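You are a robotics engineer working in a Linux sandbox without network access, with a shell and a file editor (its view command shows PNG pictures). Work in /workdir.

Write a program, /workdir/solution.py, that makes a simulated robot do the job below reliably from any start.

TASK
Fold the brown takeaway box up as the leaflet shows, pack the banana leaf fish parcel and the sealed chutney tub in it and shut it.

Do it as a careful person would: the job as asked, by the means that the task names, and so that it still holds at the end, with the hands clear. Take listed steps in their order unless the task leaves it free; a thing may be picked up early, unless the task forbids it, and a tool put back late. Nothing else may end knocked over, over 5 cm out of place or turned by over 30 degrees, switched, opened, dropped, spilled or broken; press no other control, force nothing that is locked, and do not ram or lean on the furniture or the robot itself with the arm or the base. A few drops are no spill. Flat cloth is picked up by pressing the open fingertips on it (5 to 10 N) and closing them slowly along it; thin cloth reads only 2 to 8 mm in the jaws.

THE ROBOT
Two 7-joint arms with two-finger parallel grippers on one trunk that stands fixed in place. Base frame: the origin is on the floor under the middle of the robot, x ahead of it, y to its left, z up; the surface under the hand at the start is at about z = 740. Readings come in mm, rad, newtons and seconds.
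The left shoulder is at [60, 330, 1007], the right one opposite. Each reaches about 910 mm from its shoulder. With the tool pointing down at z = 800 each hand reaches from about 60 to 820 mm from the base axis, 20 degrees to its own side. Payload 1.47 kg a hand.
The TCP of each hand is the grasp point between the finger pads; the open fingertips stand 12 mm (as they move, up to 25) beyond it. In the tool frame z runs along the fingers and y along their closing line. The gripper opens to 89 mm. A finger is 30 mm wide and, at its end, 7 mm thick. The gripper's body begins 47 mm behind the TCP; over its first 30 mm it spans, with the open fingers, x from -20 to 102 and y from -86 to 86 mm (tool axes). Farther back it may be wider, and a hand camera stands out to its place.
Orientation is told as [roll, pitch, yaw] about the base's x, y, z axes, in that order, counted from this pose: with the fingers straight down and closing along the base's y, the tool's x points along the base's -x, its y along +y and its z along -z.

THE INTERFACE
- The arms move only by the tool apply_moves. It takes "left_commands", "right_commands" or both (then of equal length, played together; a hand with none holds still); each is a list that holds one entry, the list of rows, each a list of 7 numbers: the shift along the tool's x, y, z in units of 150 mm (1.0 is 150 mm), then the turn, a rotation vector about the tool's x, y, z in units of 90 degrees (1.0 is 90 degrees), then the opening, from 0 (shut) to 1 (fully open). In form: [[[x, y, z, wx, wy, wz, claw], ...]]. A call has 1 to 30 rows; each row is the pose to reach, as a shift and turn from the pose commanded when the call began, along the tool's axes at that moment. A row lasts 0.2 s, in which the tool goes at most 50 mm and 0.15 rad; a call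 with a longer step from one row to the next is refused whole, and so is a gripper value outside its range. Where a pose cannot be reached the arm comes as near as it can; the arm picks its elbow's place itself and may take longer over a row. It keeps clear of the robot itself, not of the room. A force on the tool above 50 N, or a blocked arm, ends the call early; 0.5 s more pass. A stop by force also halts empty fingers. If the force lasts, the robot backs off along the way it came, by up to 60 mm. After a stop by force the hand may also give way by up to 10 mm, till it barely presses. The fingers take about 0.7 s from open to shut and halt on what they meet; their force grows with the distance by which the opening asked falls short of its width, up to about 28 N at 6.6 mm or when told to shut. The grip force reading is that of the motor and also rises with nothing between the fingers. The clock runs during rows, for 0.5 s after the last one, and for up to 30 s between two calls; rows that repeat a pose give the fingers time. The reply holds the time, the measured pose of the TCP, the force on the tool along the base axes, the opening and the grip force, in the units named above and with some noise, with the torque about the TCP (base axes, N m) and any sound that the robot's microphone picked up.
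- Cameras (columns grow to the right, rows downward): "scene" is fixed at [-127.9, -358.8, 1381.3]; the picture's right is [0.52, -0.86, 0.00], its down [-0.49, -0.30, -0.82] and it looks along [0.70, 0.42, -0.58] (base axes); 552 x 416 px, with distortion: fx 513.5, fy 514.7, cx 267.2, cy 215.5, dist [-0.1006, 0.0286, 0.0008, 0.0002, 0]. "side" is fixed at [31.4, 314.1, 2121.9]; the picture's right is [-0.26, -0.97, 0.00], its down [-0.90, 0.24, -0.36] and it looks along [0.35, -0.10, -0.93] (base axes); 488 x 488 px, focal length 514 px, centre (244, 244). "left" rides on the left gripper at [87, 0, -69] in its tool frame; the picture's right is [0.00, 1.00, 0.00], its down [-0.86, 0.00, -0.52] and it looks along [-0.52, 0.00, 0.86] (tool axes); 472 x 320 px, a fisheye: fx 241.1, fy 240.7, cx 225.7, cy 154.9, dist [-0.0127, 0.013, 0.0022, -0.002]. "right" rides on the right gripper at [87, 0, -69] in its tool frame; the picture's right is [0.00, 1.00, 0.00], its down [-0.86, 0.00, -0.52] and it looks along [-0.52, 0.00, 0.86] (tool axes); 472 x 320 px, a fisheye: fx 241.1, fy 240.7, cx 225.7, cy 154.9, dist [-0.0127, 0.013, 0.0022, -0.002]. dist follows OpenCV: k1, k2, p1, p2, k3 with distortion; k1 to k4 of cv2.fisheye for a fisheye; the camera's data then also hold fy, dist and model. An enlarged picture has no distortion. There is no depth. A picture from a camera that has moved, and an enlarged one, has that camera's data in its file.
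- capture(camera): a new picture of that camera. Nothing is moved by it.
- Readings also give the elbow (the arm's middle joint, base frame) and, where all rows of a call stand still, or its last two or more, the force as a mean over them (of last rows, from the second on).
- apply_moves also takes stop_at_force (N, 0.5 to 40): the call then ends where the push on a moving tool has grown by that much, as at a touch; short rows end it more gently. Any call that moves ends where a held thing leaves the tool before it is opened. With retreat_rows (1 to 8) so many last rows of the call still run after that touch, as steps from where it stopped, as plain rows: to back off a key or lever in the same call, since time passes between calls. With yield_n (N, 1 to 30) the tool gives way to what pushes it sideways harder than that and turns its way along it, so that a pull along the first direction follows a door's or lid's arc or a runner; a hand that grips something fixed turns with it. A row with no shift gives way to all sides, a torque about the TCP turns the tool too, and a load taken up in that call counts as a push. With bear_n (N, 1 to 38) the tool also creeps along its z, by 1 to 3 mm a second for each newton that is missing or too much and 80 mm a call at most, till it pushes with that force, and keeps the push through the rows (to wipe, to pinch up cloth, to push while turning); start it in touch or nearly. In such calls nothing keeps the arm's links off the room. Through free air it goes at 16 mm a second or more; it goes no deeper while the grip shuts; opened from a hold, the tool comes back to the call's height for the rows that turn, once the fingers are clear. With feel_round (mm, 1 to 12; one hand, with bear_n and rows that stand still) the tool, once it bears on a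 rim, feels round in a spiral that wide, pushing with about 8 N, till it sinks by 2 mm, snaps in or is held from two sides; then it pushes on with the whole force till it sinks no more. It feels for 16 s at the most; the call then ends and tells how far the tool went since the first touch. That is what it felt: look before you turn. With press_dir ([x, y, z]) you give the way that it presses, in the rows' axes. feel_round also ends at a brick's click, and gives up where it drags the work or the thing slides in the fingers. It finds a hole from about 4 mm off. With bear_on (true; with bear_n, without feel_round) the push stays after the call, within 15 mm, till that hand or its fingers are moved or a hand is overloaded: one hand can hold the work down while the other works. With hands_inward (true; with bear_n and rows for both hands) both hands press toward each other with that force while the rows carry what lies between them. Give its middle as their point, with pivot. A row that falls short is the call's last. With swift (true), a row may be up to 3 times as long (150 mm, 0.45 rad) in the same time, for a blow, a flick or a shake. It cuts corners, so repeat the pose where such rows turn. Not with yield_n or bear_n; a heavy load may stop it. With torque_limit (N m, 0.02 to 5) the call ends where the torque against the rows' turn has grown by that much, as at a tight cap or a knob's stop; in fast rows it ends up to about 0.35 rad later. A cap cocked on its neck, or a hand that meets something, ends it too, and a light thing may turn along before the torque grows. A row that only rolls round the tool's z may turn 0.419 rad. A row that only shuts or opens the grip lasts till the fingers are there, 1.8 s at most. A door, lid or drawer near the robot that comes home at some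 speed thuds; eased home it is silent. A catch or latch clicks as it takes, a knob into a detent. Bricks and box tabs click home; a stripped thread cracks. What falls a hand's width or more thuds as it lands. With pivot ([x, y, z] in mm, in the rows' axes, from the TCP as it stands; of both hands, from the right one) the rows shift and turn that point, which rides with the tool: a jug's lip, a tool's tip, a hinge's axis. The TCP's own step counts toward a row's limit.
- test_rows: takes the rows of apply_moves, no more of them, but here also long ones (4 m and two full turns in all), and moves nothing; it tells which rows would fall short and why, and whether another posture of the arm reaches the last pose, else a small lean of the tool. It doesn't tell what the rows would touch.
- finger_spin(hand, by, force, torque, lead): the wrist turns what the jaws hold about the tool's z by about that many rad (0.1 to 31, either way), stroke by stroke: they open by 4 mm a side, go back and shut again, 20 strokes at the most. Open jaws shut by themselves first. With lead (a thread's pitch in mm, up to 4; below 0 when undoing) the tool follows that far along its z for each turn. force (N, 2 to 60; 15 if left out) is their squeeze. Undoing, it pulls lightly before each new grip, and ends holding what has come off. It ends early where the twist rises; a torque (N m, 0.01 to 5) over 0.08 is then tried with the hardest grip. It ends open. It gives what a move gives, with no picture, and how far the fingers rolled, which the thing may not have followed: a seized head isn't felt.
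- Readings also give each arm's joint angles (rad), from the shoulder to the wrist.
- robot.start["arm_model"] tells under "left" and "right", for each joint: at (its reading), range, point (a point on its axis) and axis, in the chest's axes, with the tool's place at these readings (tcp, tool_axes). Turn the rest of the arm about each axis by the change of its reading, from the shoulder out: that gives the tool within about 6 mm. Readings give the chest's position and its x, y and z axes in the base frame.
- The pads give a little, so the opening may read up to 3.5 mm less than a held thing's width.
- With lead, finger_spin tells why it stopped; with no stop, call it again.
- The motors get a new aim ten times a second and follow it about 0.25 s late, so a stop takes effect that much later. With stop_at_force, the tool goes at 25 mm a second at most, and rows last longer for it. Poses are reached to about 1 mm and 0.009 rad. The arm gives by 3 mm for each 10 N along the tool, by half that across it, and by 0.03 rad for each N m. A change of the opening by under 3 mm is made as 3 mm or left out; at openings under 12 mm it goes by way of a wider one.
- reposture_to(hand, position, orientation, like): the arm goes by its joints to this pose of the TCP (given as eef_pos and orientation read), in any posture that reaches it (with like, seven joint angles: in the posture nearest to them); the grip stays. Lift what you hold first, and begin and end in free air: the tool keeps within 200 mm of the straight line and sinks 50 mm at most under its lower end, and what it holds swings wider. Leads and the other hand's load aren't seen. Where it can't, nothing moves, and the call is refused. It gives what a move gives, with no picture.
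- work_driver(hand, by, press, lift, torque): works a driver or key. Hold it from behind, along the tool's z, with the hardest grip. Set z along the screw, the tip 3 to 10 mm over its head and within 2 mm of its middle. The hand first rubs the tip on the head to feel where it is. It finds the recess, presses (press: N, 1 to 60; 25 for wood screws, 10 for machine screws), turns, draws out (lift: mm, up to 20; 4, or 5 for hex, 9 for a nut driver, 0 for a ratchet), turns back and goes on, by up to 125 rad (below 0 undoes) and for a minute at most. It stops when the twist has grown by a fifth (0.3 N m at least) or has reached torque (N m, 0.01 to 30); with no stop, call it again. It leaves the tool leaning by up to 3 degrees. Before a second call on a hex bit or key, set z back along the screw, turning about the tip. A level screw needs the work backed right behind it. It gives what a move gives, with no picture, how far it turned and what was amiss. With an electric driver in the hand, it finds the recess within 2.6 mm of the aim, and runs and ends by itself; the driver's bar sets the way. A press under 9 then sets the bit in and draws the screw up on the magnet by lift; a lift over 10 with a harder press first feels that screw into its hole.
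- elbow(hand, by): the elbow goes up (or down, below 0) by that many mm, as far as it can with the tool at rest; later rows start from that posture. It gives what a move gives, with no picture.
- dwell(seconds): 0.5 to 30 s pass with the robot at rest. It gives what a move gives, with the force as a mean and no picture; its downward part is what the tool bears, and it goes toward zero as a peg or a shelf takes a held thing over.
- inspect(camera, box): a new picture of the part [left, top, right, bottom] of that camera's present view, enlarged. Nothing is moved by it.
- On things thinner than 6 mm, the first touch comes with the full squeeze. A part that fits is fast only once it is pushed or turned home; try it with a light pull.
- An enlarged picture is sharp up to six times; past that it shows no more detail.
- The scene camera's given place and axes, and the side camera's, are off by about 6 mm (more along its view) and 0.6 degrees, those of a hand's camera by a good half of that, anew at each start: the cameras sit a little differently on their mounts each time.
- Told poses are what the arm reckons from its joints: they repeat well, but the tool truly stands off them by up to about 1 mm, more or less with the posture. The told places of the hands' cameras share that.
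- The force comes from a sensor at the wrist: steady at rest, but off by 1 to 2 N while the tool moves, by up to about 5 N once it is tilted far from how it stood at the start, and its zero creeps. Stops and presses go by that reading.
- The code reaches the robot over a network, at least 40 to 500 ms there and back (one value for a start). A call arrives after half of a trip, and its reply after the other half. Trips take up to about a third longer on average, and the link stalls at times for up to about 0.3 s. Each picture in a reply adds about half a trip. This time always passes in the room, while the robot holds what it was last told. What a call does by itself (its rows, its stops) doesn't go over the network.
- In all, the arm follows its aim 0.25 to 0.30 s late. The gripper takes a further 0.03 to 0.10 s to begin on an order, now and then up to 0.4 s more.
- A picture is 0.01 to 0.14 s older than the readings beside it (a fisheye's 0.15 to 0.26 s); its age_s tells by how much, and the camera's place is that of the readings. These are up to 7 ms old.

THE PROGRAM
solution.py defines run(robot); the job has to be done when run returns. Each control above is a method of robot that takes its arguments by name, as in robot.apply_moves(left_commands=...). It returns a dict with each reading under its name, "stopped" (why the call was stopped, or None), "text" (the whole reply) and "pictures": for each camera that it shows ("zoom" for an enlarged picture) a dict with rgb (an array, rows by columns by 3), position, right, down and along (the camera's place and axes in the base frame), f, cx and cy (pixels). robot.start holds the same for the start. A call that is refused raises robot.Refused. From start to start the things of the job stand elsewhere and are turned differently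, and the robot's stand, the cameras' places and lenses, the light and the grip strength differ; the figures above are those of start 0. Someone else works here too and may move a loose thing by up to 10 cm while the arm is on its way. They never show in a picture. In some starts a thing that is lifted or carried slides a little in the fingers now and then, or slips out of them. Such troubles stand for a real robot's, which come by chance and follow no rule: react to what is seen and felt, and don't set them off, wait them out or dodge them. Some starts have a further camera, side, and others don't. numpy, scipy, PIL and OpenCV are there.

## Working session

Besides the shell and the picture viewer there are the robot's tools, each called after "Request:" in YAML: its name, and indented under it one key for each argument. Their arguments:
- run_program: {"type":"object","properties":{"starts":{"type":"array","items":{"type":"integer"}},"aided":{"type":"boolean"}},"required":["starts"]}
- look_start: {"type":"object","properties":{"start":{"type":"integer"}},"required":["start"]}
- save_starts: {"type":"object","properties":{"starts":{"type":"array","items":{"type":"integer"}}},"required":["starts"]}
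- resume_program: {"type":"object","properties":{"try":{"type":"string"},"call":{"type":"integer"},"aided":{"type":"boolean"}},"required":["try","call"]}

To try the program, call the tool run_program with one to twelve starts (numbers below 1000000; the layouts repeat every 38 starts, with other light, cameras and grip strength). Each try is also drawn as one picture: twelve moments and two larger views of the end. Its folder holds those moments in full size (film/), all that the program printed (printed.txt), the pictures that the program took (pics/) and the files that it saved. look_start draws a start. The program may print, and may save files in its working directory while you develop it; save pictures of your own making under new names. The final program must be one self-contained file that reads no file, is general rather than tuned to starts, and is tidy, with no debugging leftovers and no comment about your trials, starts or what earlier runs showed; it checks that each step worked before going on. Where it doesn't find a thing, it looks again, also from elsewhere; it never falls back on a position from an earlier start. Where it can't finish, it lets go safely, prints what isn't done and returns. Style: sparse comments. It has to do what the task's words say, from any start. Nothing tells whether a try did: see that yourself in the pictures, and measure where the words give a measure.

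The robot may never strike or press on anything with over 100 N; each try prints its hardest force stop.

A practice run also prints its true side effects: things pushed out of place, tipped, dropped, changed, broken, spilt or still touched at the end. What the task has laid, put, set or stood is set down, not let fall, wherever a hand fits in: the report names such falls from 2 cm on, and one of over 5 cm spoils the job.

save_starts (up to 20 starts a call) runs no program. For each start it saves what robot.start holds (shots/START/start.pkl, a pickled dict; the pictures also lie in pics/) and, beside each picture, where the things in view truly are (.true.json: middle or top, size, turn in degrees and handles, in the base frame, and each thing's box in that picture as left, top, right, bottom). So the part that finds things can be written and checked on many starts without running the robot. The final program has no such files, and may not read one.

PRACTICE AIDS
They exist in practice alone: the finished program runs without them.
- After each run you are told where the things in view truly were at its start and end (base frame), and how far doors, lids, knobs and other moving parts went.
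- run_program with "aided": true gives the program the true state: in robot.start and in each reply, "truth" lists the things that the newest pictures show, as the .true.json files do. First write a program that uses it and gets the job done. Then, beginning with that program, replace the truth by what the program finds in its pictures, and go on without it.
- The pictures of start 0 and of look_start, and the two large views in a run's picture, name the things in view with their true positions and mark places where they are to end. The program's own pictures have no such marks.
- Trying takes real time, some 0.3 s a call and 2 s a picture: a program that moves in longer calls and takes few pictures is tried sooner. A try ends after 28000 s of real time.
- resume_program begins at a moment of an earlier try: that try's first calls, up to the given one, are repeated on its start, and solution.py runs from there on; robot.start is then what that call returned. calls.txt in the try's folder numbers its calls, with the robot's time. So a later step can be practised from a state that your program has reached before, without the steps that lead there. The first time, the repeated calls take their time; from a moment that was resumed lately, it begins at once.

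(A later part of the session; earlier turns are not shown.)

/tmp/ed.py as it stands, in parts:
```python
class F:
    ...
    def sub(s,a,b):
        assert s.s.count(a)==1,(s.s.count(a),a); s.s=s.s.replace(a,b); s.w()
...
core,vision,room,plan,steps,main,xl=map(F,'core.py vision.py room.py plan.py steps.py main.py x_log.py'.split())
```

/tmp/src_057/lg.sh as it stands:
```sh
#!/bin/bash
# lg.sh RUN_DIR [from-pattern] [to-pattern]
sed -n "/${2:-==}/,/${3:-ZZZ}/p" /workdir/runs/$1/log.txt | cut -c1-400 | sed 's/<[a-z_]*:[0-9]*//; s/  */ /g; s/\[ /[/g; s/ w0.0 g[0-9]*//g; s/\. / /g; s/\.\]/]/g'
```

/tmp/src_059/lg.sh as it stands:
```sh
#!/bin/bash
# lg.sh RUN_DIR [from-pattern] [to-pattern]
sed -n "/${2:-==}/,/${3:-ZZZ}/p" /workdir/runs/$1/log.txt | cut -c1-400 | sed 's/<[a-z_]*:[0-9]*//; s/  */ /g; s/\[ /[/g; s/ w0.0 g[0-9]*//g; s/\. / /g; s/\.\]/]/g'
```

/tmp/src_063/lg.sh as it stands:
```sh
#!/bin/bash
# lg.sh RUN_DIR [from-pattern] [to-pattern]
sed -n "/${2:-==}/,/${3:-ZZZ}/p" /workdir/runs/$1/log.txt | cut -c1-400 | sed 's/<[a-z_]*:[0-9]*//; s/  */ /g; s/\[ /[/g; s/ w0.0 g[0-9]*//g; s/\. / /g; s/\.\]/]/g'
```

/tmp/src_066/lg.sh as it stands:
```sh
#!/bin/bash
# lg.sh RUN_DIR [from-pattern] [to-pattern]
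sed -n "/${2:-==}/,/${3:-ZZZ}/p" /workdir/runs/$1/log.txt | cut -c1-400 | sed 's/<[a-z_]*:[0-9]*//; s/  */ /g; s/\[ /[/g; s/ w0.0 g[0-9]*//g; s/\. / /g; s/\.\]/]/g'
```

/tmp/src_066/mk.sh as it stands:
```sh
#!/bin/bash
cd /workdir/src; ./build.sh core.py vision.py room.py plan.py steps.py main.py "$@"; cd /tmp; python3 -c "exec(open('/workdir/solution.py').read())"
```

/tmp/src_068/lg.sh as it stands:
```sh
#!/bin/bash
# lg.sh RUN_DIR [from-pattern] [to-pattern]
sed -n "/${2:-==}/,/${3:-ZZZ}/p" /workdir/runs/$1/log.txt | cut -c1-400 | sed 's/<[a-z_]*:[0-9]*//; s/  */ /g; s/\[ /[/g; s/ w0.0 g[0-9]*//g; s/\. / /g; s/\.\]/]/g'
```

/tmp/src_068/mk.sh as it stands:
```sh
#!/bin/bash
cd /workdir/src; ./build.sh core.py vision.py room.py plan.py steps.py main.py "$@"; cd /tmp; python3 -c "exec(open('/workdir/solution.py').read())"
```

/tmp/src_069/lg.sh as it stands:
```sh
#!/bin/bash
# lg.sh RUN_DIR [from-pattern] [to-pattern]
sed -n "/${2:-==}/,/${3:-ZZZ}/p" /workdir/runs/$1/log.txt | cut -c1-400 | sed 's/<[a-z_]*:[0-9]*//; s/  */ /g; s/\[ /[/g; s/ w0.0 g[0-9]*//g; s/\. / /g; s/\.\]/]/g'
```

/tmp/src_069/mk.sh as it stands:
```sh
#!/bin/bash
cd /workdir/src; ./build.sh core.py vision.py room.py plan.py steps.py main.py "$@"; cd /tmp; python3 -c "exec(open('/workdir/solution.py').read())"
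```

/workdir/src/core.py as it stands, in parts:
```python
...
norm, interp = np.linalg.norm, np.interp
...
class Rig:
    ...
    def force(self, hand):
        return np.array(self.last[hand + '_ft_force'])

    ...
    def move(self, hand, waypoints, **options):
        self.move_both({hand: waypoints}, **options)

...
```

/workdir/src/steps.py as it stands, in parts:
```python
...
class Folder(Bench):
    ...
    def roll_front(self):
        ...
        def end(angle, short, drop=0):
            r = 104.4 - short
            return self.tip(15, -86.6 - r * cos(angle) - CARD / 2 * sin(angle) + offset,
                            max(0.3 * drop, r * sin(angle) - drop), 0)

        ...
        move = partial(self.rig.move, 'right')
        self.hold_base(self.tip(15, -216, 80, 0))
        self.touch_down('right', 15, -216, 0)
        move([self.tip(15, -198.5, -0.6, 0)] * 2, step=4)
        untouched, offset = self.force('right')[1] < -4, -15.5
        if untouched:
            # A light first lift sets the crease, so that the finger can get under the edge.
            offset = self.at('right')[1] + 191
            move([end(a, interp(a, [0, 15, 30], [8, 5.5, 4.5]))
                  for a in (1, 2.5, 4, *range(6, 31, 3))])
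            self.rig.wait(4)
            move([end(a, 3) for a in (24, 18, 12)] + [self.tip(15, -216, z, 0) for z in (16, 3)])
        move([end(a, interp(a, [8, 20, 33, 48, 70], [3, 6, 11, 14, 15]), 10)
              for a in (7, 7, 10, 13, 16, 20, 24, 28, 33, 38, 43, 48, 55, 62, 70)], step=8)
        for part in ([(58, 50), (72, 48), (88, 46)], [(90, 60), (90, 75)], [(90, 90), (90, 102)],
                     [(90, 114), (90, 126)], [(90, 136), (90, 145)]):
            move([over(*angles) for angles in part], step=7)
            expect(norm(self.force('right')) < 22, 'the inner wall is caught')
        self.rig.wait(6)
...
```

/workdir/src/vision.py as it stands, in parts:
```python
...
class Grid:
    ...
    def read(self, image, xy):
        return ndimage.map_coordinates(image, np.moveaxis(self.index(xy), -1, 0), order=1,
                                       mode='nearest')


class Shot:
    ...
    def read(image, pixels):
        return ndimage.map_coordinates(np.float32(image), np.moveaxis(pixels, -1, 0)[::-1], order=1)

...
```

```bash
cd /workdir; src/lg.sh 068_start1028 '== front roll' '== front wall' | sed 's/ L\[[^]]*\] F\[[^]]*\]//'; grep -n "front wall turns" runs/068_start1028/*.txt | head -2; ls runs/068_start1028
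```

```text
== front roll t=300.8
 carry [550 70 -90] ('left', -99, 0, 180) edge 298 outline 18 hand 85
 308 arrange:875 w40.0 g0 R[490.5 -182.3 298.8] F[-0.2 -0.3 0.1] el 2(0.1,0.4) 145(-0.4,1.6)
 309 pinch:854 w40.0 g0 
 311 pinch:855 w2.8 g25 
 317 arrange:877 w2.8 g25 
 320 unpinch:859 w34.0 g0 
 325 look:809 el -27(-0.1,2.1) 145(-0.4,1.6)
 fit #10 [549.2 73.3 -89.5] sup 55 moved [-0.8 3.3 0.5] err [1.2 1.3 0.5] LBE=87 LFE=87 LS=87 RBE=83 RFE=84 RS=86 
 338 posture right el 6(-0.0,1.9) 48(-1.4,-2.1) -> el 7(-0.0,1.9) 0(-0.1,-2.2)
 340 hold_base:980 R[15.5 -217.4 79.8] F[-0.3 -0.3 0 ] el 5(-0.0,1.9) -1(-0.0,-2.2)
 343 hold:838 
 344 hold:845 
 346 hold:845 
 348 touch_down:829 R[15.6 -217.3 0.3] F[1.1 -0.7 4 ] 
 BIAS right 0.5
 351 roll_front:999 R[15.2 -207.6 0.1] F[1.9 -13.2 7.9] 
 354 roll_front:1004 R[15.9 -192 49.6] F[-0.3 -0.5 0.1] 
 359 wait R[15.6 -192.2 49.9] F[-0.2 -0.7 0.2]
 361 roll_front:1007 R[15.2 -217.6 2.9] F[-0.4 -0.5 0.1] 
 366 roll_front:1008 R[16 -136.4 73.6] F[-0.3 -0.3 -0.2] 
 369 roll_front:1012 R[16.4 -75.1 85.3] F[-0.3 -0.3 0.5] 
 371 roll_front:1012 R[16.1 -60.3 64.6] F[-0.1 -0.1 0.1] 
 372 roll_front:1012 R[16.2 -45.6 43.4] F[-0.1 -0.1 0.3] 
 374 roll_front:1012 R[16.4 -42.7 25.2] F[-0.4 -0.3 0.3] 
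 376 roll_front:1012 R[16.5 -53.5 14.5] F[0 0 0] 
 383 wait R[16.4 -53.3 14.2] F[0 0 0.2]
 385 roll_front:1016 R[61.1 -96.2 104.9] F[-0.1 -0.3 0.1] 
 FAILED the wall slipped off
 388 back_off:1252 R[60.3 -95.2 174.4] F[-0.3 -0.2 -0.1] 
 389 unhold:851 
 392 back_off:1252 
 403 look:809 el -27(-0.1,2.1) -4(0.0,1.2)
 fit #11 [548.7 73.9 -89.4] sup 47 moved [-0.5 0.6 0.1] err [1.7 0.9 0 ] FW=2 LBE=87 LFE=87 LS=86 RBE=83 RFE=84 RS=86 
 415 hold_base:980 R[15.8 -217 79.7] F[-0.2 -0.1 0.3] el 2(-0.1,1.9) 1(0.0,-2.2)
 418 hold:838 
 420 hold:845 
 421 hold:845 
 424 touch_down:829 R[15.4 -217.6 -0.2] F[1.2 -0.8 4.1] 
 BIAS right 0.3
 426 roll_front:999 R[15.5 -207.5 0.1] F[1.6 -13.5 8.2] 
 429 roll_front:1004 R[16.6 -192.6 48.6] F[0.1 -3.4 -0.4] 
 434 wait R[16.6 -192.4 48.8] F[0.4 -3.1 -0.3]
 436 roll_front:1007 R[15.6 -217.6 3.1] F[-0.6 -0.4 0.1] 
 441 roll_front:1008 R[15.8 -136.7 74 ] F[-1.2 -2.6 0.4] 
 444 roll_front:1012 R[15.7 -77.4 85 ] F[0.4 -5.2 1.3] 
 446 roll_front:1012 R[15.4 -60.5 66.1] F[-0.3 -3.5 3 ] 
 447 roll_front:1012 R[13.9 -44.4 50.2] F[-0.1 -3.9 10 ] 
 449 roll_front:1012 R[15.3 -38.4 30.6] F[-0.8 0.8 6.3] 
 451 roll_front:1012 R[16.2 -47.8 18.5] F[-0.8 3 3.7] 
 458 wait R[16.3 -48.7 18 ] F[-0.7 2.2 3.6]
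 459 roll_front:1016 R[61.1 -96.4 104.6] F[-0.6 -0.2 0.3] 
 461 unhold:851 
 472 look:809 el -30(-0.1,2.1) 10(-0.0,1.2)
 fit #12 [549.4 74.2 -89.4] sup 38 moved [0.6 0.4 0.1] err [1.4 2.2 0.1] FW=51 IW=31 LBE=87 LFE=87 LS=87 RBE=83 RFE=84 RS=86 WT=57 
== front wall t=472.0
calls.txt
film
film.png
log.txt
pics
printed.txt
room.pkl
shots.pkl
solution.py
states.pkl
```

```bash
cd /workdir; cat > /tmp/e42.py <<'E'
exec(open('/tmp/ed.py').read())
steps.sub("""            move([end(a, interp(a, [0, 15, 30], [8, 5.5, 4.5]))
                  for a in (1, 2.5, 4, *range(6, 31, 3))])
""","""            move([end(a, 8 - a / 6) for a in (1, 2.5, 4, 6, 9, 12, 15)])
            offset += np.clip(6.5 + self.force('right')[1], 0, 1.5)
            move([end(a, 6.5 - a / 15) for a in range(15, 31, 3)])
""")
E
python3 /tmp/e42.py; src/mk.sh x_log.py
```

```text
(no output)
```

Request:
run_program:
  starts: [3009,3047,3053,3058,3051,3056,3049,3070,3060,3068,3041,3062]
  aided: true

```text
start 3009: the program ran to its end; ended at 944 s after 326 calls; force stops 0; side effects: none; picture: runs/073_start3009/film.png
truly, at the start (base frame, mm): brown takeaway box middle [446.0, 189.0, 741.0], turned -92.0 degrees; banana leaf fish parcel middle [540.0, -58.0, 758.0], turned -11.0 degrees; brown takeaway box inside top [448.0, 188.0, 743.0], turned -92.0 degrees; sealed chutney tub middle [523.0, -153.0, 760.0], turned -11.0 degrees; small steel tray middle [534.0, -94.0, 746.0], turned -11.0 degrees; brown takeaway box right side middle [442.0, 64.0, 741.0], turned to 0.0 degrees (shut 90.0, open 0.0); brown takeaway box right back ear middle [554.0, 61.0, 741.0], turned to 0.0 degrees (shut 90.0, open 0.0); brown takeaway box front wall middle [334.0, 192.0,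 741.0], turned to -0.0 degrees (shut 90.0, open 0.0); brown takeaway box left side middle [450.0, 313.0, 741.0], turned to 0.0 degrees (shut 90.0, open 0.0); brown takeaway box wall top middle [306.0, 193.0, 741.0], turned to -0.0 degrees (shut 90.0, open 0.0); brown takeaway box left front ear middle [337.0, 316.0, 741.0], turned to -0.0 degrees (shut 90.0, open 0.0); brown takeaway box right front ear middle [330.0, 68.0, 741.0], turned to -0.0 degrees (shut 90.0, open 0.0); brown takeaway box inner wall middle [278.0, 193.0, 741.0], turned to -0.0 degrees (shut 90.0, open 0.0); brown takeaway box back wall middle [558.0, 185.0, 741.0], turned to -0.0 degrees (shut 90.0, open 0.0); brown takeaway box left back ear middle [561.0, 309.0, 741.0], turned to 0.0 degrees (shut 90.0, open 0.0); brown takeaway box right lid wing middle [664.0, 68.0, 741.0], turned to 0.0 degrees (shut 90.0, open 0.0)
truly, at the end (base frame, mm): brown takeaway box middle [393.0, 111.0, 741.0], turned -74.0 degrees; banana leaf fish parcel middle [391.0, 147.0, 757.0], turned 107.0 degrees; brown takeaway box inside top [395.0, 111.0, 743.0], turned -74.0 degrees; brown takeaway box left lid wing middle [371.0, 201.0, 772.0], turned to 93.8 degrees (shut 90.0, open 0.0); brown takeaway box left side middle [366.0, 206.0, 767.0], turned to 89.4 degrees (shut 90.0, open 0.0); brown takeaway box left front ear middle [294.0, 155.0, 767.0], turned to 89.6 degrees (shut 90.0, open 0.0); brown takeaway box left back ear middle [454.0, 202.0, 767.0], turned to 89.4 degrees (shut 90.0, open 0.0); brown takeaway box lid middle [400.0, 113.0, 792.0], turned to 92.4 degrees (shut 90.0, open 0.0); brown takeaway box wall top middle [313.0, 87.0, 792.0], turned to 86.0 degrees (shut 90.0, open 0.0);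 brown takeaway box lid flap middle [321.0, 90.0, 771.0], turned to 87.3 degrees (shut 90.0, open 0.0); brown takeaway box inner wall middle [317.0, 89.0, 767.0], turned to 93.2 degrees (shut 90.0, open 0.0); brown takeaway box front wall middle [310.0, 87.0, 767.0], turned to 89.4 degrees (shut 90.0, open 0.0); brown takeaway box back wall middle [478.0, 135.0, 767.0], turned to 87.5 degrees (shut 90.0, open 0.0)
truly, parts that move: brown takeaway box right side turns from 90 (shut) to 0 (open) degrees: 0 at the start, 0 to 145.6 on the way, 89.2 at the end; brown takeaway box right back ear turns from 90 (shut) to 0 (open) degrees: 0 at the start, -26.1 to 142.6 on the way, 89.4 at the end; brown takeaway box front wall turns from 90 (shut) to 0 (open) degrees: -0 at the start, -0 to 90.8 on the way, 89.4 at the end; brown takeaway box left side turns from 90 (shut) to 0 (open) degrees: 0 at the start, 0 to 146.8 on the way, 89.4 at the end; brown takeaway box wall top turns from 90 (shut) to 0 (open) degrees: -0 at the start, -0 to 98.4 on the way, 86 at the end; brown takeaway box left front ear turns from 90 (shut) to 0 (open) degrees: -0 at the start, -28 to 143.1 on the way, 89.6 at the end; brown takeaway box right front ear turns from 90 (shut) to 0 (open) degrees: -0 at the start, -26.2 to 143.8 on the way, 89.6 at the end; brown takeaway box inner wall turns from 90 (shut) to 0 (open) degrees: -0 at the start, -0 to 110.1 on the way, 93.2 at the end

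start 3047: the program ran to its end; ended at 871 s after 321 calls; force stops 0; side effects: none; picture: runs/073_start3047/film.png
truly, at the start (base frame, mm): brown takeaway box middle [446.0, 189.0, 741.0], turned -92.0 degrees; banana leaf fish parcel middle [540.0, -58.0, 758.0], turned -11.0 degrees; brown takeaway box inside top [448.0, 188.0, 743.0], turned -92.0 degrees; sealed chutney tub middle [523.0, -153.0, 760.0], turned -11.0 degrees; small steel tray middle [534.0, -94.0, 746.0], turned -11.0 degrees; brown takeaway box left side middle [450.0, 313.0, 741.0], turned to 0.0 degrees (shut 90.0, open 0.0); brown takeaway box right side middle [442.0, 64.0, 741.0], turned to 0.0 degrees (shut 90.0, open 0.0); brown takeaway box left front ear middle [337.0, 316.0, 741.0], turned to -0.0 degrees (shut 90.0, open 0.0); brown takeaway box front wall middle [334.0, 192.0, 741.0], turned to -0.0 degrees (shut 90.0, open 0.0); brown takeaway box left back ear middle [561.0, 309.0, 741.0], turned to 0.0 degrees (shut 90.0, open 0.0); brown takeaway box right back ear middle [554.0, 61.0, 741.0], turned to 0.0 degrees (shut 90.0, open 0.0); brown takeaway box wall top middle [306.0, 193.0, 741.0], turned to -0.0 degrees (shut 90.0, open 0.0); brown takeaway box back wall middle [558.0, 185.0, 741.0], turned to -0.0 degrees (shut 90.0, open 0.0); brown takeaway box right front ear middle [330.0, 68.0, 741.0], turned to -0.0 degrees (shut 90.0, open 0.0); brown takeaway box inner wall middle [278.0, 193.0, 741.0], turned to -0.0 degrees (shut 90.0, open 0.0); brown takeaway box left lid wing middle [671.0, 296.0, 741.0], turned to 0.0 degrees (shut 90.0, open 0.0)
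truly, at the end (base frame, mm): brown takeaway box middle [393.0, 112.0, 741.0], turned -74.0 degrees; banana leaf fish parcel middle [391.0, 148.0, 757.0], turned 106.0 degrees; brown takeaway box inside top [394.0, 112.0, 743.0], turned -74.0 degrees; sealed chutney tub middle [410.0, 64.0, 759.0], turned -11.0 degrees; brown takeaway box left lid wing middle [370.0, 203.0, 773.0], turned to 91.8 degrees (shut 90.0, open 0.0); brown takeaway box left side middle [365.0, 207.0, 767.0], turned to 89.5 degrees (shut 90.0, open 0.0); brown takeaway box left front ear middle [293.0, 156.0, 767.0], turned to 89.6 degrees (shut 90.0, open 0.0); brown takeaway box left back ear middle [453.0, 203.0, 767.0], turned to 89.4 degrees (shut 90.0, open 0.0); brown takeaway box lid middle [399.0, 114.0, 792.0], turned to 92.2 degrees (shut 90.0, open 0.0); brown takeaway box wall top middle [312.0, 89.0, 792.0], turned to 85.5 degrees (shut 90.0, open 0.0); brown takeaway box lid flap middle [320.0, 91.0, 772.0], turned to 87.5 degrees (shut 90.0, open 0.0); brown takeaway box inner wall middle [316.0, 90.0, 767.0], turned to 93.6 degrees (shut 90.0, open 0.0); brown takeaway box front wall middle [309.0, 88.0, 767.0], turned to 89.4 degrees (shut 90.0, open 0.0); brown takeaway box back wall middle [477.0, 136.0, 767.0], turned to 87.4 degrees (shut 90.0, open 0.0)
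truly, parts that move: brown takeaway box left side turns from 90 (shut) to 0 (open) degrees: 0 at the start, 0 to 146.6 on the way, 89.5 at the end; brown takeaway box right side turns from 90 (shut) to 0 (open) degrees: 0 at the start, 0 to 146.2 on the way, 89.2 at the end; brown takeaway box left front ear turns from 90 (shut) to 0 (open) degrees: -0 at the start, -27.9 to 146.4 on the way, 89.6 at the end; brown takeaway box front wall turns from 90 (shut) to 0 (open) degrees: -0 at the start, -0 to 90.6 on the way, 89.4 at the end; brown takeaway box left back ear turns from 90 (shut) to 0 (open) degrees: 0 at the start, -27.9 to 143.7 on the way, 89.4 at the end; brown takeaway box right back ear turns from 90 (shut) to 0 (open) degrees: 0 at the start, -27.9 to 141.9 on the way, 89.4 at the end; brown takeaway box wall top turns from 90 (shut) to 0 (open) degrees: -0 at the start, -0 to 98.4 on the way, 85.5 at the end; brown takeaway box back wall turns from 90 (shut) to 0 (open) degrees: -0 at the start, -0.1 to 90.5 on the way, 87.4 at the end

start 3053: the program ran to its end; ended at 854 s after 331 calls; force stops 0; side effects: none; picture: runs/073_start3053/film.png
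truly, at the start (base frame, mm): brown takeaway box middle [505.0, 126.0, 741.0], turned -70.0 degrees; banana leaf fish parcel middle [510.0, -113.0, 758.0], turned 88.0 degrees; brown takeaway box inside top [506.0, 127.0, 743.0], turned -70.0 degrees; sealed chutney tub middle [606.0, -116.0, 760.0], turned 88.0 degrees; brown takeaway box right front ear middle [441.0, -28.0, 741.0], turned to -0.0 degrees (shut 90.0, open 0.0); small steel tray middle [546.0, -114.0, 746.0], turned 88.0 degrees; brown takeaway box right side middle [547.0, 10.0, 741.0], turned to 0.0 degrees (shut 90.0, open 0.0); brown takeaway box left side middle [462.0, 243.0, 741.0], turned to 0.0 degrees (shut 90.0, open 0.0); brown takeaway box front wall middle [399.0, 88.0, 741.0], turned to -0.0 degrees (shut 90.0, open 0.0); brown takeaway box left front ear middle [357.0, 205.0, 741.0], turned to -0.0 degrees (shut 90.0, open 0.0); brown takeaway box wall top middle [373.0, 79.0, 741.0], turned to -0.0 degrees (shut 90.0, open 0.0); brown takeaway box inner wall middle [347.0, 69.0, 741.0], turned to -0.0 degrees (shut 90.0, open 0.0); brown takeaway box left back ear middle [567.0, 281.0, 741.0], turned to 0.0 degrees (shut 90.0, open 0.0); brown takeaway box back wall middle [610.0, 164.0, 741.0], turned to -0.0 degrees (shut 90.0, open 0.0); brown takeaway box right back ear middle [651.0, 48.0, 741.0], turned to 0.0 degrees (shut 90.0, open 0.0); brown takeaway box lid middle [710.0, 201.0, 741.0], turned to 0.0 degrees (shut 90.0, open 0.0)
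truly, at the end (base frame, mm): brown takeaway box middle [444.0, 73.0, 741.0], turned -74.0 degrees; sealed chutney tub middle [462.0, 32.0, 759.0], turned 94.0 degrees; brown takeaway box left side middle [416.0, 168.0, 767.0], turned to 89.3 degrees (shut 90.0, open 0.0); brown takeaway box left lid wing middle [422.0, 163.0, 772.0], turned to 93.7 degrees (shut 90.0, open 0.0); brown takeaway box left front ear middle [344.0, 117.0, 767.0], turned to 89.6 degrees (shut 90.0, open 0.0); brown takeaway box left back ear middle [504.0, 164.0, 767.0], turned to 89.5 degrees (shut 90.0, open 0.0)
truly, parts that move: brown takeaway box right front ear turns from 90 (shut) to 0 (open) degrees: -0 at the start, -26.5 to 147.5 on the way, 89.6 at the end; brown takeaway box right side turns from 90 (shut) to 0 (open) degrees: 0 at the start, 0 to 145.7 on the way, 89.3 at the end; brown takeaway box left side turns from 90 (shut) to 0 (open) degrees: 0 at the start, 0 to 145.9 on the way, 89.3 at the end; brown takeaway box front wall turns from 90 (shut) to 0 (open) degrees: -0 at the start, -0 to 90.7 on the way, 89.4 at the end; brown takeaway box left front ear turns from 90 (shut) to 0 (open) degrees: -0 at the start, -27.1 to 146.2 on the way, 89.6 at the end; brown takeaway box wall top turns from 90 (shut) to 0 (open) degrees: -0 at the start, -0 to 98.4 on the way, 85.9 at the end; brown takeaway box inner wall turns from 90 (shut) to 0 (open) degrees: -0 at the start, -0 to 110.5 on the way, 93.3 at the end; brown takeaway box left back ear turns from 90 (shut) to 0 (open) degrees: 0 at the start, -27 to 142.7 on the way, 89.5 at the end

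start 3058: the program ran to its end; ended at 923 s after 337 calls; force stops 0; side effects: none; picture: runs/073_start3058/film.png
truly, at the start (base frame, mm): brown takeaway box middle [405.0, 171.0, 741.0], turned -62.0 degrees; banana leaf fish parcel middle [542.0, -97.0, 758.0], turned -13.0 degrees; brown takeaway box inside top [407.0, 172.0, 743.0], turned -62.0 degrees; sealed chutney tub middle [520.0, -191.0, 760.0], turned -13.0 degrees; brown takeaway box back wall middle [504.0, 225.0, 741.0], turned to -0.0 degrees (shut 90.0, open 0.0); brown takeaway box right back ear middle [562.0, 115.0, 741.0], turned to 0.0 degrees (shut 90.0, open 0.0); brown takeaway box lid middle [597.0, 275.0, 741.0], turned to 0.0 degrees (shut 90.0, open 0.0); brown takeaway box left back ear middle [444.0, 333.0, 741.0], turned to 0.0 degrees (shut 90.0, open 0.0); brown takeaway box right side middle [465.0, 62.0, 741.0], turned to 0.0 degrees (shut 90.0, open 0.0); small steel tray middle [533.0, -132.0, 746.0], turned -13.0 degrees; brown takeaway box left side middle [346.0, 281.0, 741.0], turned to 0.0 degrees (shut 90.0, open 0.0); brown takeaway box right lid wing middle [655.0, 177.0, 741.0], turned to 0.0 degrees (shut 90.0, open 0.0); brown takeaway box left lid wing middle [546.0, 377.0, 741.0], turned to 0.0 degrees (shut 90.0, open 0.0); brown takeaway box right front ear middle [366.0, 9.0, 741.0], turned to -0.0 degrees (shut 90.0, open 0.0); brown takeaway box front wall middle [307.0, 118.0, 741.0], turned to -0.0 degrees (shut 90.0, open 0.0); brown takeaway box lid flap middle [687.0, 324.0, 741.0], turned to 0.0 degrees (shut 90.0, open 0.0)
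truly, at the end (base frame, mm): brown takeaway box middle [395.0, 80.0, 741.0], turned -78.0 degrees; banana leaf fish parcel middle [391.0, 116.0, 757.0], turned 101.0 degrees; brown takeaway box inside top [396.0, 81.0, 743.0], turned -78.0 degrees; sealed chutney tub middle [409.0, 37.0, 759.0], turned -14.0 degrees; brown takeaway box left lid wing middle [379.0, 173.0, 772.0], turned to 91.3 degrees (shut 90.0, open 0.0); brown takeaway box left side middle [374.0, 178.0, 767.0], turned to 89.3 degrees (shut 90.0, open 0.0); brown takeaway box left front ear middle [299.0, 132.0, 767.0], turned to 89.6 degrees (shut 90.0, open 0.0); brown takeaway box left back ear middle [462.0, 167.0, 767.0], turned to 89.5 degrees (shut 90.0, open 0.0); brown takeaway box wall top middle [313.0, 63.0, 792.0], turned to 86.5 degrees (shut 90.0, open 0.0); brown takeaway box lid middle [402.0, 82.0, 791.0], turned to 92.8 degrees (shut 90.0, open 0.0); brown takeaway box lid flap middle [321.0, 65.0, 770.0], turned to 86.9 degrees (shut 90.0, open 0.0); brown takeaway box inner wall middle [317.0, 64.0, 767.0], turned to 92.7 degrees (shut 90.0, open 0.0); brown takeaway box front wall middle [310.0, 63.0, 767.0], turned to 89.4 degrees (shut 90.0, open 0.0)
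truly, parts that move: brown takeaway box back wall turns from 90 (shut) to 0 (open) degrees: -0 at the start, -0.4 to 90.5 on the way, 87.5 at the end; brown takeaway box right back ear turns from 90 (shut) to 0 (open) degrees: 0 at the start, -28.8 to 146.2 on the way, 89.4 at the end; brown takeaway box lid turns from 90 (shut) to 0 (open) degrees: 0 at the start, -1.2 to 92.8 on the way, 92.8 at the end; brown takeaway box left back ear turns from 90 (shut) to 0 (open) degrees: 0 at the start, -27.9 to 142 on the way, 89.5 at the end; brown takeaway box right side turns from 90 (shut) to 0 (open) degrees: 0 at the start, 0 to 147 on the way, 89.7 at the end; brown takeaway box left side turns from 90 (shut) to 0 (open) degrees: 0 at the start, 0 to 146.5 on the way, 89.3 at the end; brown takeaway box right lid wing turns from 90 (shut) to 0 (open) degrees: 0 at the start, 0 to 156.7 on the way, 92.6 at the end; brown takeaway box left lid wing turns from 90 (shut) to 0 (open) degrees: 0 at the start, 0 to 154.2 on the way, 91.3 at the end

start 3051: the program ran to its end; ended at 917 s after 336 calls; force stops 0; side effects: none; picture: runs/073_start3051/film.png
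truly, at the start (base frame, mm): brown takeaway box middle [502.0, 128.0, 741.0], turned -74.0 degrees; banana leaf fish parcel middle [554.0, -200.0, 758.0], turned 179.0 degrees; brown takeaway box inside top [503.0, 128.0, 743.0], turned -74.0 degrees; sealed chutney tub middle [556.0, -104.0, 760.0], turned 179.0 degrees; brown takeaway box front wall middle [394.0, 97.0, 741.0], turned to -0.0 degrees (shut 90.0, open 0.0); brown takeaway box wall top middle [367.0, 89.0, 741.0], turned to -0.0 degrees (shut 90.0, open 0.0); brown takeaway box left side middle [467.0, 247.0, 741.0], turned to 0.0 degrees (shut 90.0, open 0.0); brown takeaway box left front ear middle [359.0, 216.0, 741.0], turned to -0.0 degrees (shut 90.0, open 0.0); brown takeaway box inner wall middle [340.0, 81.0, 741.0], turned to -0.0 degrees (shut 90.0, open 0.0); brown takeaway box right side middle [536.0, 8.0, 741.0], turned to 0.0 degrees (shut 90.0, open 0.0); brown takeaway box right front ear middle [428.0, -23.0, 741.0], turned to -0.0 degrees (shut 90.0, open 0.0); small steel tray middle [555.0, -164.0, 746.0], turned 179.0 degrees; brown takeaway box back wall middle [609.0, 159.0, 741.0], turned to -0.0 degrees (shut 90.0, open 0.0); brown takeaway box left back ear middle [574.0, 278.0, 741.0], turned to 0.0 degrees (shut 90.0, open 0.0); brown takeaway box right back ear middle [643.0, 39.0, 741.0], turned to 0.0 degrees (shut 90.0, open 0.0); brown takeaway box lid middle [711.0, 188.0, 741.0], turned to 0.0 degrees (shut 90.0, open 0.0)
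truly, at the end (base frame, mm): brown takeaway box middle [403.0, 71.0, 741.0], turned -82.0 degrees; banana leaf fish parcel middle [407.0, 107.0, 757.0], turned -81.0 degrees; sealed chutney tub middle [414.0, 21.0, 759.0], turned 179.0 degrees; brown takeaway box left side middle [389.0, 169.0, 767.0], turned to 89.3 degrees (shut 90.0, open 0.0); brown takeaway box left lid wing middle [393.0, 165.0, 772.0], turned to 91.7 degrees (shut 90.0, open 0.0); brown takeaway box left front ear middle [310.0, 129.0, 767.0], turned to 89.6 degrees (shut 90.0, open 0.0); brown takeaway box left back ear middle [475.0, 154.0, 767.0], turned to 89.5 degrees (shut 90.0, open 0.0); brown takeaway box wall top middle [320.0, 59.0, 792.0], turned to 87.3 degrees (shut 90.0, open 0.0); brown takeaway box lid middle [410.0, 72.0, 791.0], turned to 92.7 degrees (shut 90.0, open 0.0)
truly, parts that move: brown takeaway box front wall turns from 90 (shut) to 0 (open) degrees: -0 at the start, -0 to 90.6 on the way, 89.4 at the end; brown takeaway box wall top turns from 90 (shut) to 0 (open) degrees: -0 at the start, -0 to 98.4 on the way, 87.3 at the end; brown takeaway box left side turns from 90 (shut) to 0 (open) degrees: 0 at the start, 0 to 145 on the way, 89.3 at the end; brown takeaway box left front ear turns from 90 (shut) to 0 (open) degrees: -0 at the start, -24.5 to 143.3 on the way, 89.6 at the end; brown takeaway box inner wall turns from 90 (shut) to 0 (open) degrees: -0 at the start, -0 to 108 on the way, 91.9 at the end; brown takeaway box right side turns from 90 (shut) to 0 (open) degrees: 0 at the start, 0 to 146.1 on the way, 89.4 at the end; brown takeaway box right front ear turns from 90 (shut) to 0 (open) degrees: -0 at the start, -27.6 to 147.4 on the way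, 89.6 at the end; brown takeaway box back wall turns from 90 (shut) to 0 (open) degrees: -0 at the start, -1.3 to 90.5 on the way, 87.5 at the end

start 3056: the program ran to its end; ended at 1006 s after 335 calls; force stops 0; side effects: none; picture: runs/073_start3056/film.png
truly, at the start (base frame, mm): brown takeaway box middle [446.0, 277.0, 741.0], turned -104.0 degrees; banana leaf fish parcel middle [470.0, -90.0, 758.0], turned -38.0 degrees; brown takeaway box inside top [447.0, 277.0, 743.0], turned -104.0 degrees; sealed chutney tub middle [411.0, -165.0, 760.0], turned -38.0 degrees; small steel tray middle [448.0, -118.0, 746.0], turned -38.0 degrees; brown takeaway box front wall middle [337.0, 304.0, 741.0], turned to -0.0 degrees (shut 90.0, open 0.0); brown takeaway box left side middle [475.0, 398.0, 741.0], turned to 0.0 degrees (shut 90.0, open 0.0); brown takeaway box back wall middle [554.0, 251.0, 741.0], turned to -0.0 degrees (shut 90.0, open 0.0); brown takeaway box wall top middle [309.0, 310.0, 741.0], turned to -0.0 degrees (shut 90.0, open 0.0); brown takeaway box right side middle [417.0, 157.0, 741.0], turned to 0.0 degrees (shut 90.0, open 0.0); brown takeaway box left front ear middle [365.0, 424.0, 741.0], turned to -0.0 degrees (shut 90.0, open 0.0); brown takeaway box inner wall middle [282.0, 317.0, 741.0], turned to -0.0 degrees (shut 90.0, open 0.0); brown takeaway box left back ear middle [583.0, 372.0, 741.0], turned to 0.0 degrees (shut 90.0, open 0.0); brown takeaway box right front ear middle [307.0, 183.0, 741.0], turned to -0.0 degrees (shut 90.0, open 0.0); brown takeaway box right back ear middle [525.0, 131.0, 741.0], turned to 0.0 degrees (shut 90.0, open 0.0); brown takeaway box lid middle [658.0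, 226.0, 741.0], turned to 0.0 degrees (shut 90.0, open 0.0)
truly, at the end (base frame, mm): brown takeaway box middle [394.0, 103.0, 741.0], turned -78.0 degrees; banana leaf fish parcel middle [393.0, 139.0, 757.0], turned -78.0 degrees; sealed chutney tub middle [411.0, 56.0, 759.0], turned -38.0 degrees; brown takeaway box left lid wing middle [377.0, 195.0, 772.0], turned to 92.6 degrees (shut 90.0, open 0.0); brown takeaway box left side middle [373.0, 200.0, 767.0], turned to 89.2 degrees (shut 90.0, open 0.0); brown takeaway box left front ear middle [297.0, 154.0, 767.0], turned to 89.6 degrees (shut 90.0, open 0.0); brown takeaway box left back ear middle [460.0, 190.0, 767.0], turned to 89.5 degrees (shut 90.0, open 0.0); brown takeaway box wall top middle [312.0, 85.0, 792.0], turned to 84.9 degrees (shut 90.0, open 0.0); brown takeaway box lid middle [400.0, 104.0, 792.0], turned to 91.7 degrees (shut 90.0, open 0.0); brown takeaway box lid flap middle [320.0, 87.0, 771.0], turned to 88.1 degrees (shut 90.0, open 0.0); brown takeaway box inner wall middle [316.0, 86.0, 768.0], turned to 94.2 degrees (shut 90.0, open 0.0); brown takeaway box front wall middle [309.0, 84.0, 767.0], turned to 89.4 degrees (shut 90.0, open 0.0)
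truly, parts that move: brown takeaway box front wall turns from 90 (shut) to 0 (open) degrees: -0 at the start, -0 to 90.7 on the way, 89.4 at the end; brown takeaway box left side turns from 90 (shut) to 0 (open) degrees: 0 at the start, 0 to 145.9 on the way, 89.2 at the end; brown takeaway box back wall turns from 90 (shut) to 0 (open) degrees: -0 at the start, -1.2 to 90.5 on the way, 88.3 at the end; brown takeaway box wall top turns from 90 (shut) to 0 (open) degrees: -0 at the start, -0 to 98.4 on the way, 84.9 at the end; brown takeaway box right side turns from 90 (shut) to 0 (open) degrees: 0 at the start, 0 to 145.5 on the way, 89.2 at the end; brown takeaway box left front ear turns from 90 (shut) to 0 (open) degrees: -0 at the start, -27.2 to 145.1 on the way, 89.6 at the end; brown takeaway box inner wall turns from 90 (shut) to 0 (open) degrees: -0 at the start, -0 to 110.3 on the way, 94.2 at the end; brown takeaway box left back ear turns from 90 (shut) to 0 (open) degrees: 0 at the start, -27.1 to 139.1 on the way, 89.5 at the end

start 3049: the program ran to its end; ended at 956 s after 347 calls; force stops 0; side effects: none; picture: runs/073_start3049/film.png
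truly, at the start (base frame, mm): brown takeaway box middle [529.0, 219.0, 741.0], turned -123.0 degrees; banana leaf fish parcel middle [551.0, -130.0, 758.0], turned 92.0 degrees; brown takeaway box inside top [531.0, 218.0, 743.0], turned -123.0 degrees; sealed chutney tub middle [647.0, -126.0, 760.0], turned 92.0 degrees; small steel tray middle [587.0, -129.0, 746.0], turned 92.0 degrees; brown takeaway box right back ear middle [554.0, 55.0, 741.0], turned to 0.0 degrees (shut 90.0, open 0.0); brown takeaway box right front ear middle [367.0, 178.0, 741.0], turned to -0.0 degrees (shut 90.0, open 0.0); brown takeaway box front wall middle [436.0, 281.0, 741.0], turned to -0.0 degrees (shut 90.0, open 0.0); brown takeaway box wall top middle [412.0, 297.0, 741.0], turned to -0.0 degrees (shut 90.0, open 0.0); brown takeaway box right side middle [461.0, 116.0, 741.0], turned to 0.0 degrees (shut 90.0, open 0.0); brown takeaway box inner wall middle [389.0, 312.0, 741.0], turned to -0.0 degrees (shut 90.0, open 0.0); brown takeaway box right lid wing middle [651.0, 2.0, 741.0], turned to 0.0 degrees (shut 90.0, open 0.0); brown takeaway box left front ear middle [504.0, 385.0, 741.0], turned to -0.0 degrees (shut 90.0, open 0.0); brown takeaway box left side middle [598.0, 323.0, 741.0], turned to 0.0 degrees (shut 90.0, open 0.0); brown takeaway box back wall middle [623.0, 158.0, 741.0], turned to -0.0 degrees (shut 90.0, open 0.0); brown takeaway box lid middle [711.0, 99.0, 741.0], turned to 0.0 degrees (shut 90.0, open 0.0)
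truly, at the end (base frame, mm): brown takeaway box middle [394.0, 80.0, 741.0], turned -82.0 degrees; banana leaf fish parcel middle [394.0, 116.0, 757.0], turned 98.0 degrees; sealed chutney tub middle [404.0, 35.0, 759.0], turned 97.0 degrees; brown takeaway box left side middle [380.0, 178.0, 767.0], turned to 89.2 degrees (shut 90.0, open 0.0); brown takeaway box left lid wing middle [385.0, 173.0, 772.0], turned to 93.5 degrees (shut 90.0, open 0.0); brown takeaway box left front ear middle [301.0, 138.0, 767.0], turned to 89.6 degrees (shut 90.0, open 0.0); brown takeaway box wall top middle [311.0, 68.0, 792.0], turned to 86.9 degrees (shut 90.0, open 0.0); brown takeaway box lid middle [401.0, 81.0, 792.0], turned to 92.5 degrees (shut 90.0, open 0.0); brown takeaway box lid flap middle [319.0, 70.0, 771.0], turned to 87.2 degrees (shut 90.0, open 0.0); brown takeaway box inner wall middle [315.0, 69.0, 767.0], turned to 92.3 degrees (shut 90.0, open 0.0); brown takeaway box front wall middle [308.0, 68.0, 767.0], turned to 89.4 degrees (shut 90.0, open 0.0)
truly, parts that move: brown takeaway box right back ear turns from 90 (shut) to 0 (open) degrees: 0 at the start, -27.1 to 145.2 on the way, 89.4 at the end; brown takeaway box right front ear turns from 90 (shut) to 0 (open) degrees: -0 at the start, -27.1 to 146.4 on the way, 89.6 at the end; brown takeaway box front wall turns from 90 (shut) to 0 (open) degrees: -0 at the start, -0 to 90.7 on the way, 89.4 at the end; brown takeaway box wall top turns from 90 (shut) to 0 (open) degrees: -0 at the start, -0 to 98.5 on the way, 86.9 at the end; brown takeaway box right side turns from 90 (shut) to 0 (open) degrees: 0 at the start, 0 to 145.9 on the way, 89.5 at the end; brown takeaway box inner wall turns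 from 90 (shut) to 0 (open) degrees: -0 at the start, -0 to 109.5 on the way, 92.3 at the end; brown takeaway box right lid wing turns from 90 (shut) to 0 (open) degrees: 0 at the start, 0 to 155.4 on the way, 92 at the end; brown takeaway box left front ear turns from 90 (shut) to 0 (open) degrees: -0 at the start, -27.9 to 144.2 on the way, 89.6 at the end

start 3070: the program ran to its end; ended at 871 s after 334 calls; force stops 0; side effects: none; picture: runs/073_start3070/film.png
truly, at the start (base frame, mm): brown takeaway box middle [500.0, 200.0, 741.0], turned -111.0 degrees; banana leaf fish parcel middle [412.0, -98.0, 758.0], turned 122.0 degrees; brown takeaway box inside top [502.0, 200.0, 743.0], turned -111.0 degrees; sealed chutney tub middle [493.0, -48.0, 760.0], turned 122.0 degrees; brown takeaway box left side middle [544.0, 316.0, 741.0], turned to 0.0 degrees (shut 90.0, open 0.0); brown takeaway box left front ear middle [439.0, 356.0, 741.0], turned to -0.0 degrees (shut 90.0, open 0.0); brown takeaway box left back ear middle [648.0, 277.0, 741.0], turned to 0.0 degrees (shut 90.0, open 0.0); brown takeaway box front wall middle [395.0, 240.0, 741.0], turned to -0.0 degrees (shut 90.0, open 0.0); brown takeaway box back wall middle [604.0, 161.0, 741.0], turned to -0.0 degrees (shut 90.0, open 0.0); brown takeaway box wall top middle [369.0, 250.0, 741.0], turned to -0.0 degrees (shut 90.0, open 0.0); small steel tray middle [442.0, -79.0, 746.0], turned 122.0 degrees; brown takeaway box inner wall middle [343.0, 260.0, 741.0], turned to -0.0 degrees (shut 90.0, open 0.0); brown takeaway box left lid wing middle [747.0, 228.0, 741.0], turned to 0.0 degrees (shut 90.0, open 0.0); brown takeaway box right side middle [456.0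, 84.0, 741.0], turned to 0.0 degrees (shut 90.0, open 0.0); brown takeaway box lid middle [704.0, 123.0, 741.0], turned to 0.0 degrees (shut 90.0, open 0.0); brown takeaway box right front ear middle [351.0, 124.0, 741.0], turned to -0.0 degrees (shut 90.0, open 0.0)
truly, at the end (base frame, mm): brown takeaway box middle [394.0, 120.0, 741.0], turned -74.0 degrees; banana leaf fish parcel middle [390.0, 156.0, 757.0], turned 106.0 degrees; brown takeaway box inside top [396.0, 121.0, 743.0], turned -74.0 degrees; sealed chutney tub middle [412.0, 79.0, 759.0], turned 121.0 degrees; brown takeaway box left lid wing middle [371.0, 211.0, 772.0], turned to 92.2 degrees (shut 90.0, open 0.0); brown takeaway box left side middle [367.0, 216.0, 767.0], turned to 89.2 degrees (shut 90.0, open 0.0); brown takeaway box left front ear middle [295.0, 165.0, 767.0], turned to 89.6 degrees (shut 90.0, open 0.0); brown takeaway box left back ear middle [455.0, 212.0, 767.0], turned to 89.5 degrees (shut 90.0, open 0.0); brown takeaway box lid middle [400.0, 122.0, 792.0], turned to 90.7 degrees (shut 90.0, open 0.0); brown takeaway box wall top middle [314.0, 98.0, 792.0], turned to 85.5 degrees (shut 90.0, open 0.0); brown takeaway box lid flap middle [321.0, 100.0, 771.0], turned to 89.3 degrees (shut 90.0, open 0.0); brown takeaway box inner wall middle [318.0, 99.0, 767.0], turned to 93.7 degrees (shut 90.0, open 0.0); brown takeaway box front wall middle [311.0, 97.0, 767.0], turned to 89.4 degrees (shut 90.0, open 0.0); brown takeaway box back wall middle [478.0, 144.0, 767.0], turned to 89.2 degrees (shut 90.0, open 0.0)
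truly, parts that move: brown takeaway box left side turns from 90 (shut) to 0 (open) degrees: 0 at the start, 0 to 146.1 on the way, 89.2 at the end; brown takeaway box left front ear turns from 90 (shut) to 0 (open) degrees: -0 at the start, -27.6 to 146.1 on the way, 89.6 at the end; brown takeaway box left back ear turns from 90 (shut) to 0 (open) degrees: 0 at the start, -27.6 to 145.8 on the way, 89.5 at the end; brown takeaway box front wall turns from 90 (shut) to 0 (open) degrees: -0 at the start, -0 to 90.6 on the way, 89.4 at the end; brown takeaway box back wall turns from 90 (shut) to 0 (open) degrees: -0 at the start, -1.5 to 90.5 on the way, 89.2 at the end; brown takeaway box wall top turns from 90 (shut) to 0 (open) degrees: -0 at the start, -0 to 98.4 on the way, 85.5 at the end; brown takeaway box inner wall turns from 90 (shut) to 0 (open) degrees: -0 at the start, -0 to 108.8 on the way, 93.7 at the end; brown takeaway box left lid wing turns from 90 (shut) to 0 (open) degrees: 0 at the start, 0 to 155.5 on the way, 92.2 at the end

start 3060: the program ran to its end; ended at 946 s after 337 calls; force stops 0; side effects: none; picture: runs/073_start3060/film.png
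truly, at the start (base frame, mm): brown takeaway box middle [478.0, 181.0, 741.0], turned -11.0 degrees; banana leaf fish parcel middle [408.0, -108.0, 758.0], turned 19.0 degrees; brown takeaway box inside top [478.0, 183.0, 743.0], turned -11.0 degrees; sealed chutney tub middle [440.0, -199.0, 760.0], turned 19.0 degrees; small steel tray middle [420.0, -142.0, 746.0], turned 19.0 degrees; brown takeaway box inner wall middle [446.0, 16.0, 741.0], turned to -0.0 degrees (shut 90.0, open 0.0); brown takeaway box wall top middle [452.0, 44.0, 741.0], turned to -0.0 degrees (shut 90.0, open 0.0); brown takeaway box front wall middle [457.0, 72.0, 741.0], turned to -0.0 degrees (shut 90.0, open 0.0); brown takeaway box left side middle [356.0, 205.0, 741.0], turned to 0.0 degrees (shut 90.0, open 0.0); brown takeaway box right front ear middle [579.0, 48.0, 741.0], turned to -0.0 degrees (shut 90.0, open 0.0); brown takeaway box left back ear middle [377.0, 314.0, 741.0], turned to 0.0 degrees (shut 90.0, open 0.0); brown takeaway box back wall middle [499.0, 291.0, 741.0], turned to -0.0 degrees (shut 90.0, open 0.0); brown takeaway box left front ear middle [335.0, 94.0, 741.0], turned to -0.0 degrees (shut 90.0, open 0.0); brown takeaway box left lid wing middle [408.0, 420.0, 741.0], turned to 0.0 degrees (shut 90.0, open 0.0); brown takeaway box lid middle [519.0, 396.0, 741.0], turned to 0.0 degrees (shut 90.0, open 0.0); brown takeaway box right side middle [600.0, 158.0, 741.0], turned to 0.0 degrees (shut 90.0, open 0.0)
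truly, at the end (base frame, mm): brown takeaway box middle [392.0, 90.0, 741.0], turned -78.0 degrees; banana leaf fish parcel middle [391.0, 126.0, 757.0], turned 101.0 degrees; brown takeaway box inside top [394.0, 90.0, 743.0], turned -78.0 degrees; sealed chutney tub middle [405.0, 44.0, 759.0], turned 20.0 degrees; brown takeaway box left lid wing middle [377.0, 183.0, 772.0], turned to 91.4 degrees (shut 90.0, open 0.0); brown takeaway box left side middle [372.0, 187.0, 767.0], turned to 89.3 degrees (shut 90.0, open 0.0); brown takeaway box left front ear middle [296.0, 141.0, 767.0], turned to 89.6 degrees (shut 90.0, open 0.0); brown takeaway box left back ear middle [460.0, 177.0, 767.0], turned to 89.4 degrees (shut 90.0, open 0.0); brown takeaway box wall top middle [311.0, 73.0, 792.0], turned to 86.0 degrees (shut 90.0, open 0.0); brown takeaway box lid middle [399.0, 91.0, 791.0], turned to 92.8 degrees (shut 90.0, open 0.0); brown takeaway box lid flap middle [319.0, 75.0, 770.0], turned to 86.9 degrees (shut 90.0, open 0.0); brown takeaway box inner wall middle [314.0, 74.0, 767.0], turned to 93.2 degrees (shut 90.0, open 0.0); brown takeaway box front wall middle [307.0, 72.0, 767.0], turned to 89.4 degrees (shut 90.0, open 0.0); small steel tray middle [420.0, -142.0, 746.0], turned 19.0 degrees
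truly, parts that move: brown takeaway box inner wall turns from 90 (shut) to 0 (open) degrees: -0 at the start, -0 to 109.3 on the way, 93.2 at the end; brown takeaway box wall top turns from 90 (shut) to 0 (open) degrees: -0 at the start, -0 to 98.4 on the way, 86 at the end; brown takeaway box front wall turns from 90 (shut) to 0 (open) degrees: -0 at the start, -0 to 90.7 on the way, 89.4 at the end; brown takeaway box left side turns from 90 (shut) to 0 (open) degrees: 0 at the start, 0 to 146 on the way, 89.3 at the end; brown takeaway box right front ear turns from 90 (shut) to 0 (open) degrees: -0 at the start, -27 to 145 on the way, 89.6 at the end; brown takeaway box left back ear turns from 90 (shut) to 0 (open) degrees: 0 at the start, -27.3 to 146.3 on the way, 89.4 at the end; brown takeaway box back wall turns from 90 (shut) to 0 (open) degrees: -0 at the start, -0.1 to 90.5 on the way, 87.5 at the end; brown takeaway box left front ear turns from 90 (shut) to 0 (open) degrees: -0 at the start, -27.3 to 144.3 on the way, 89.6 at the end
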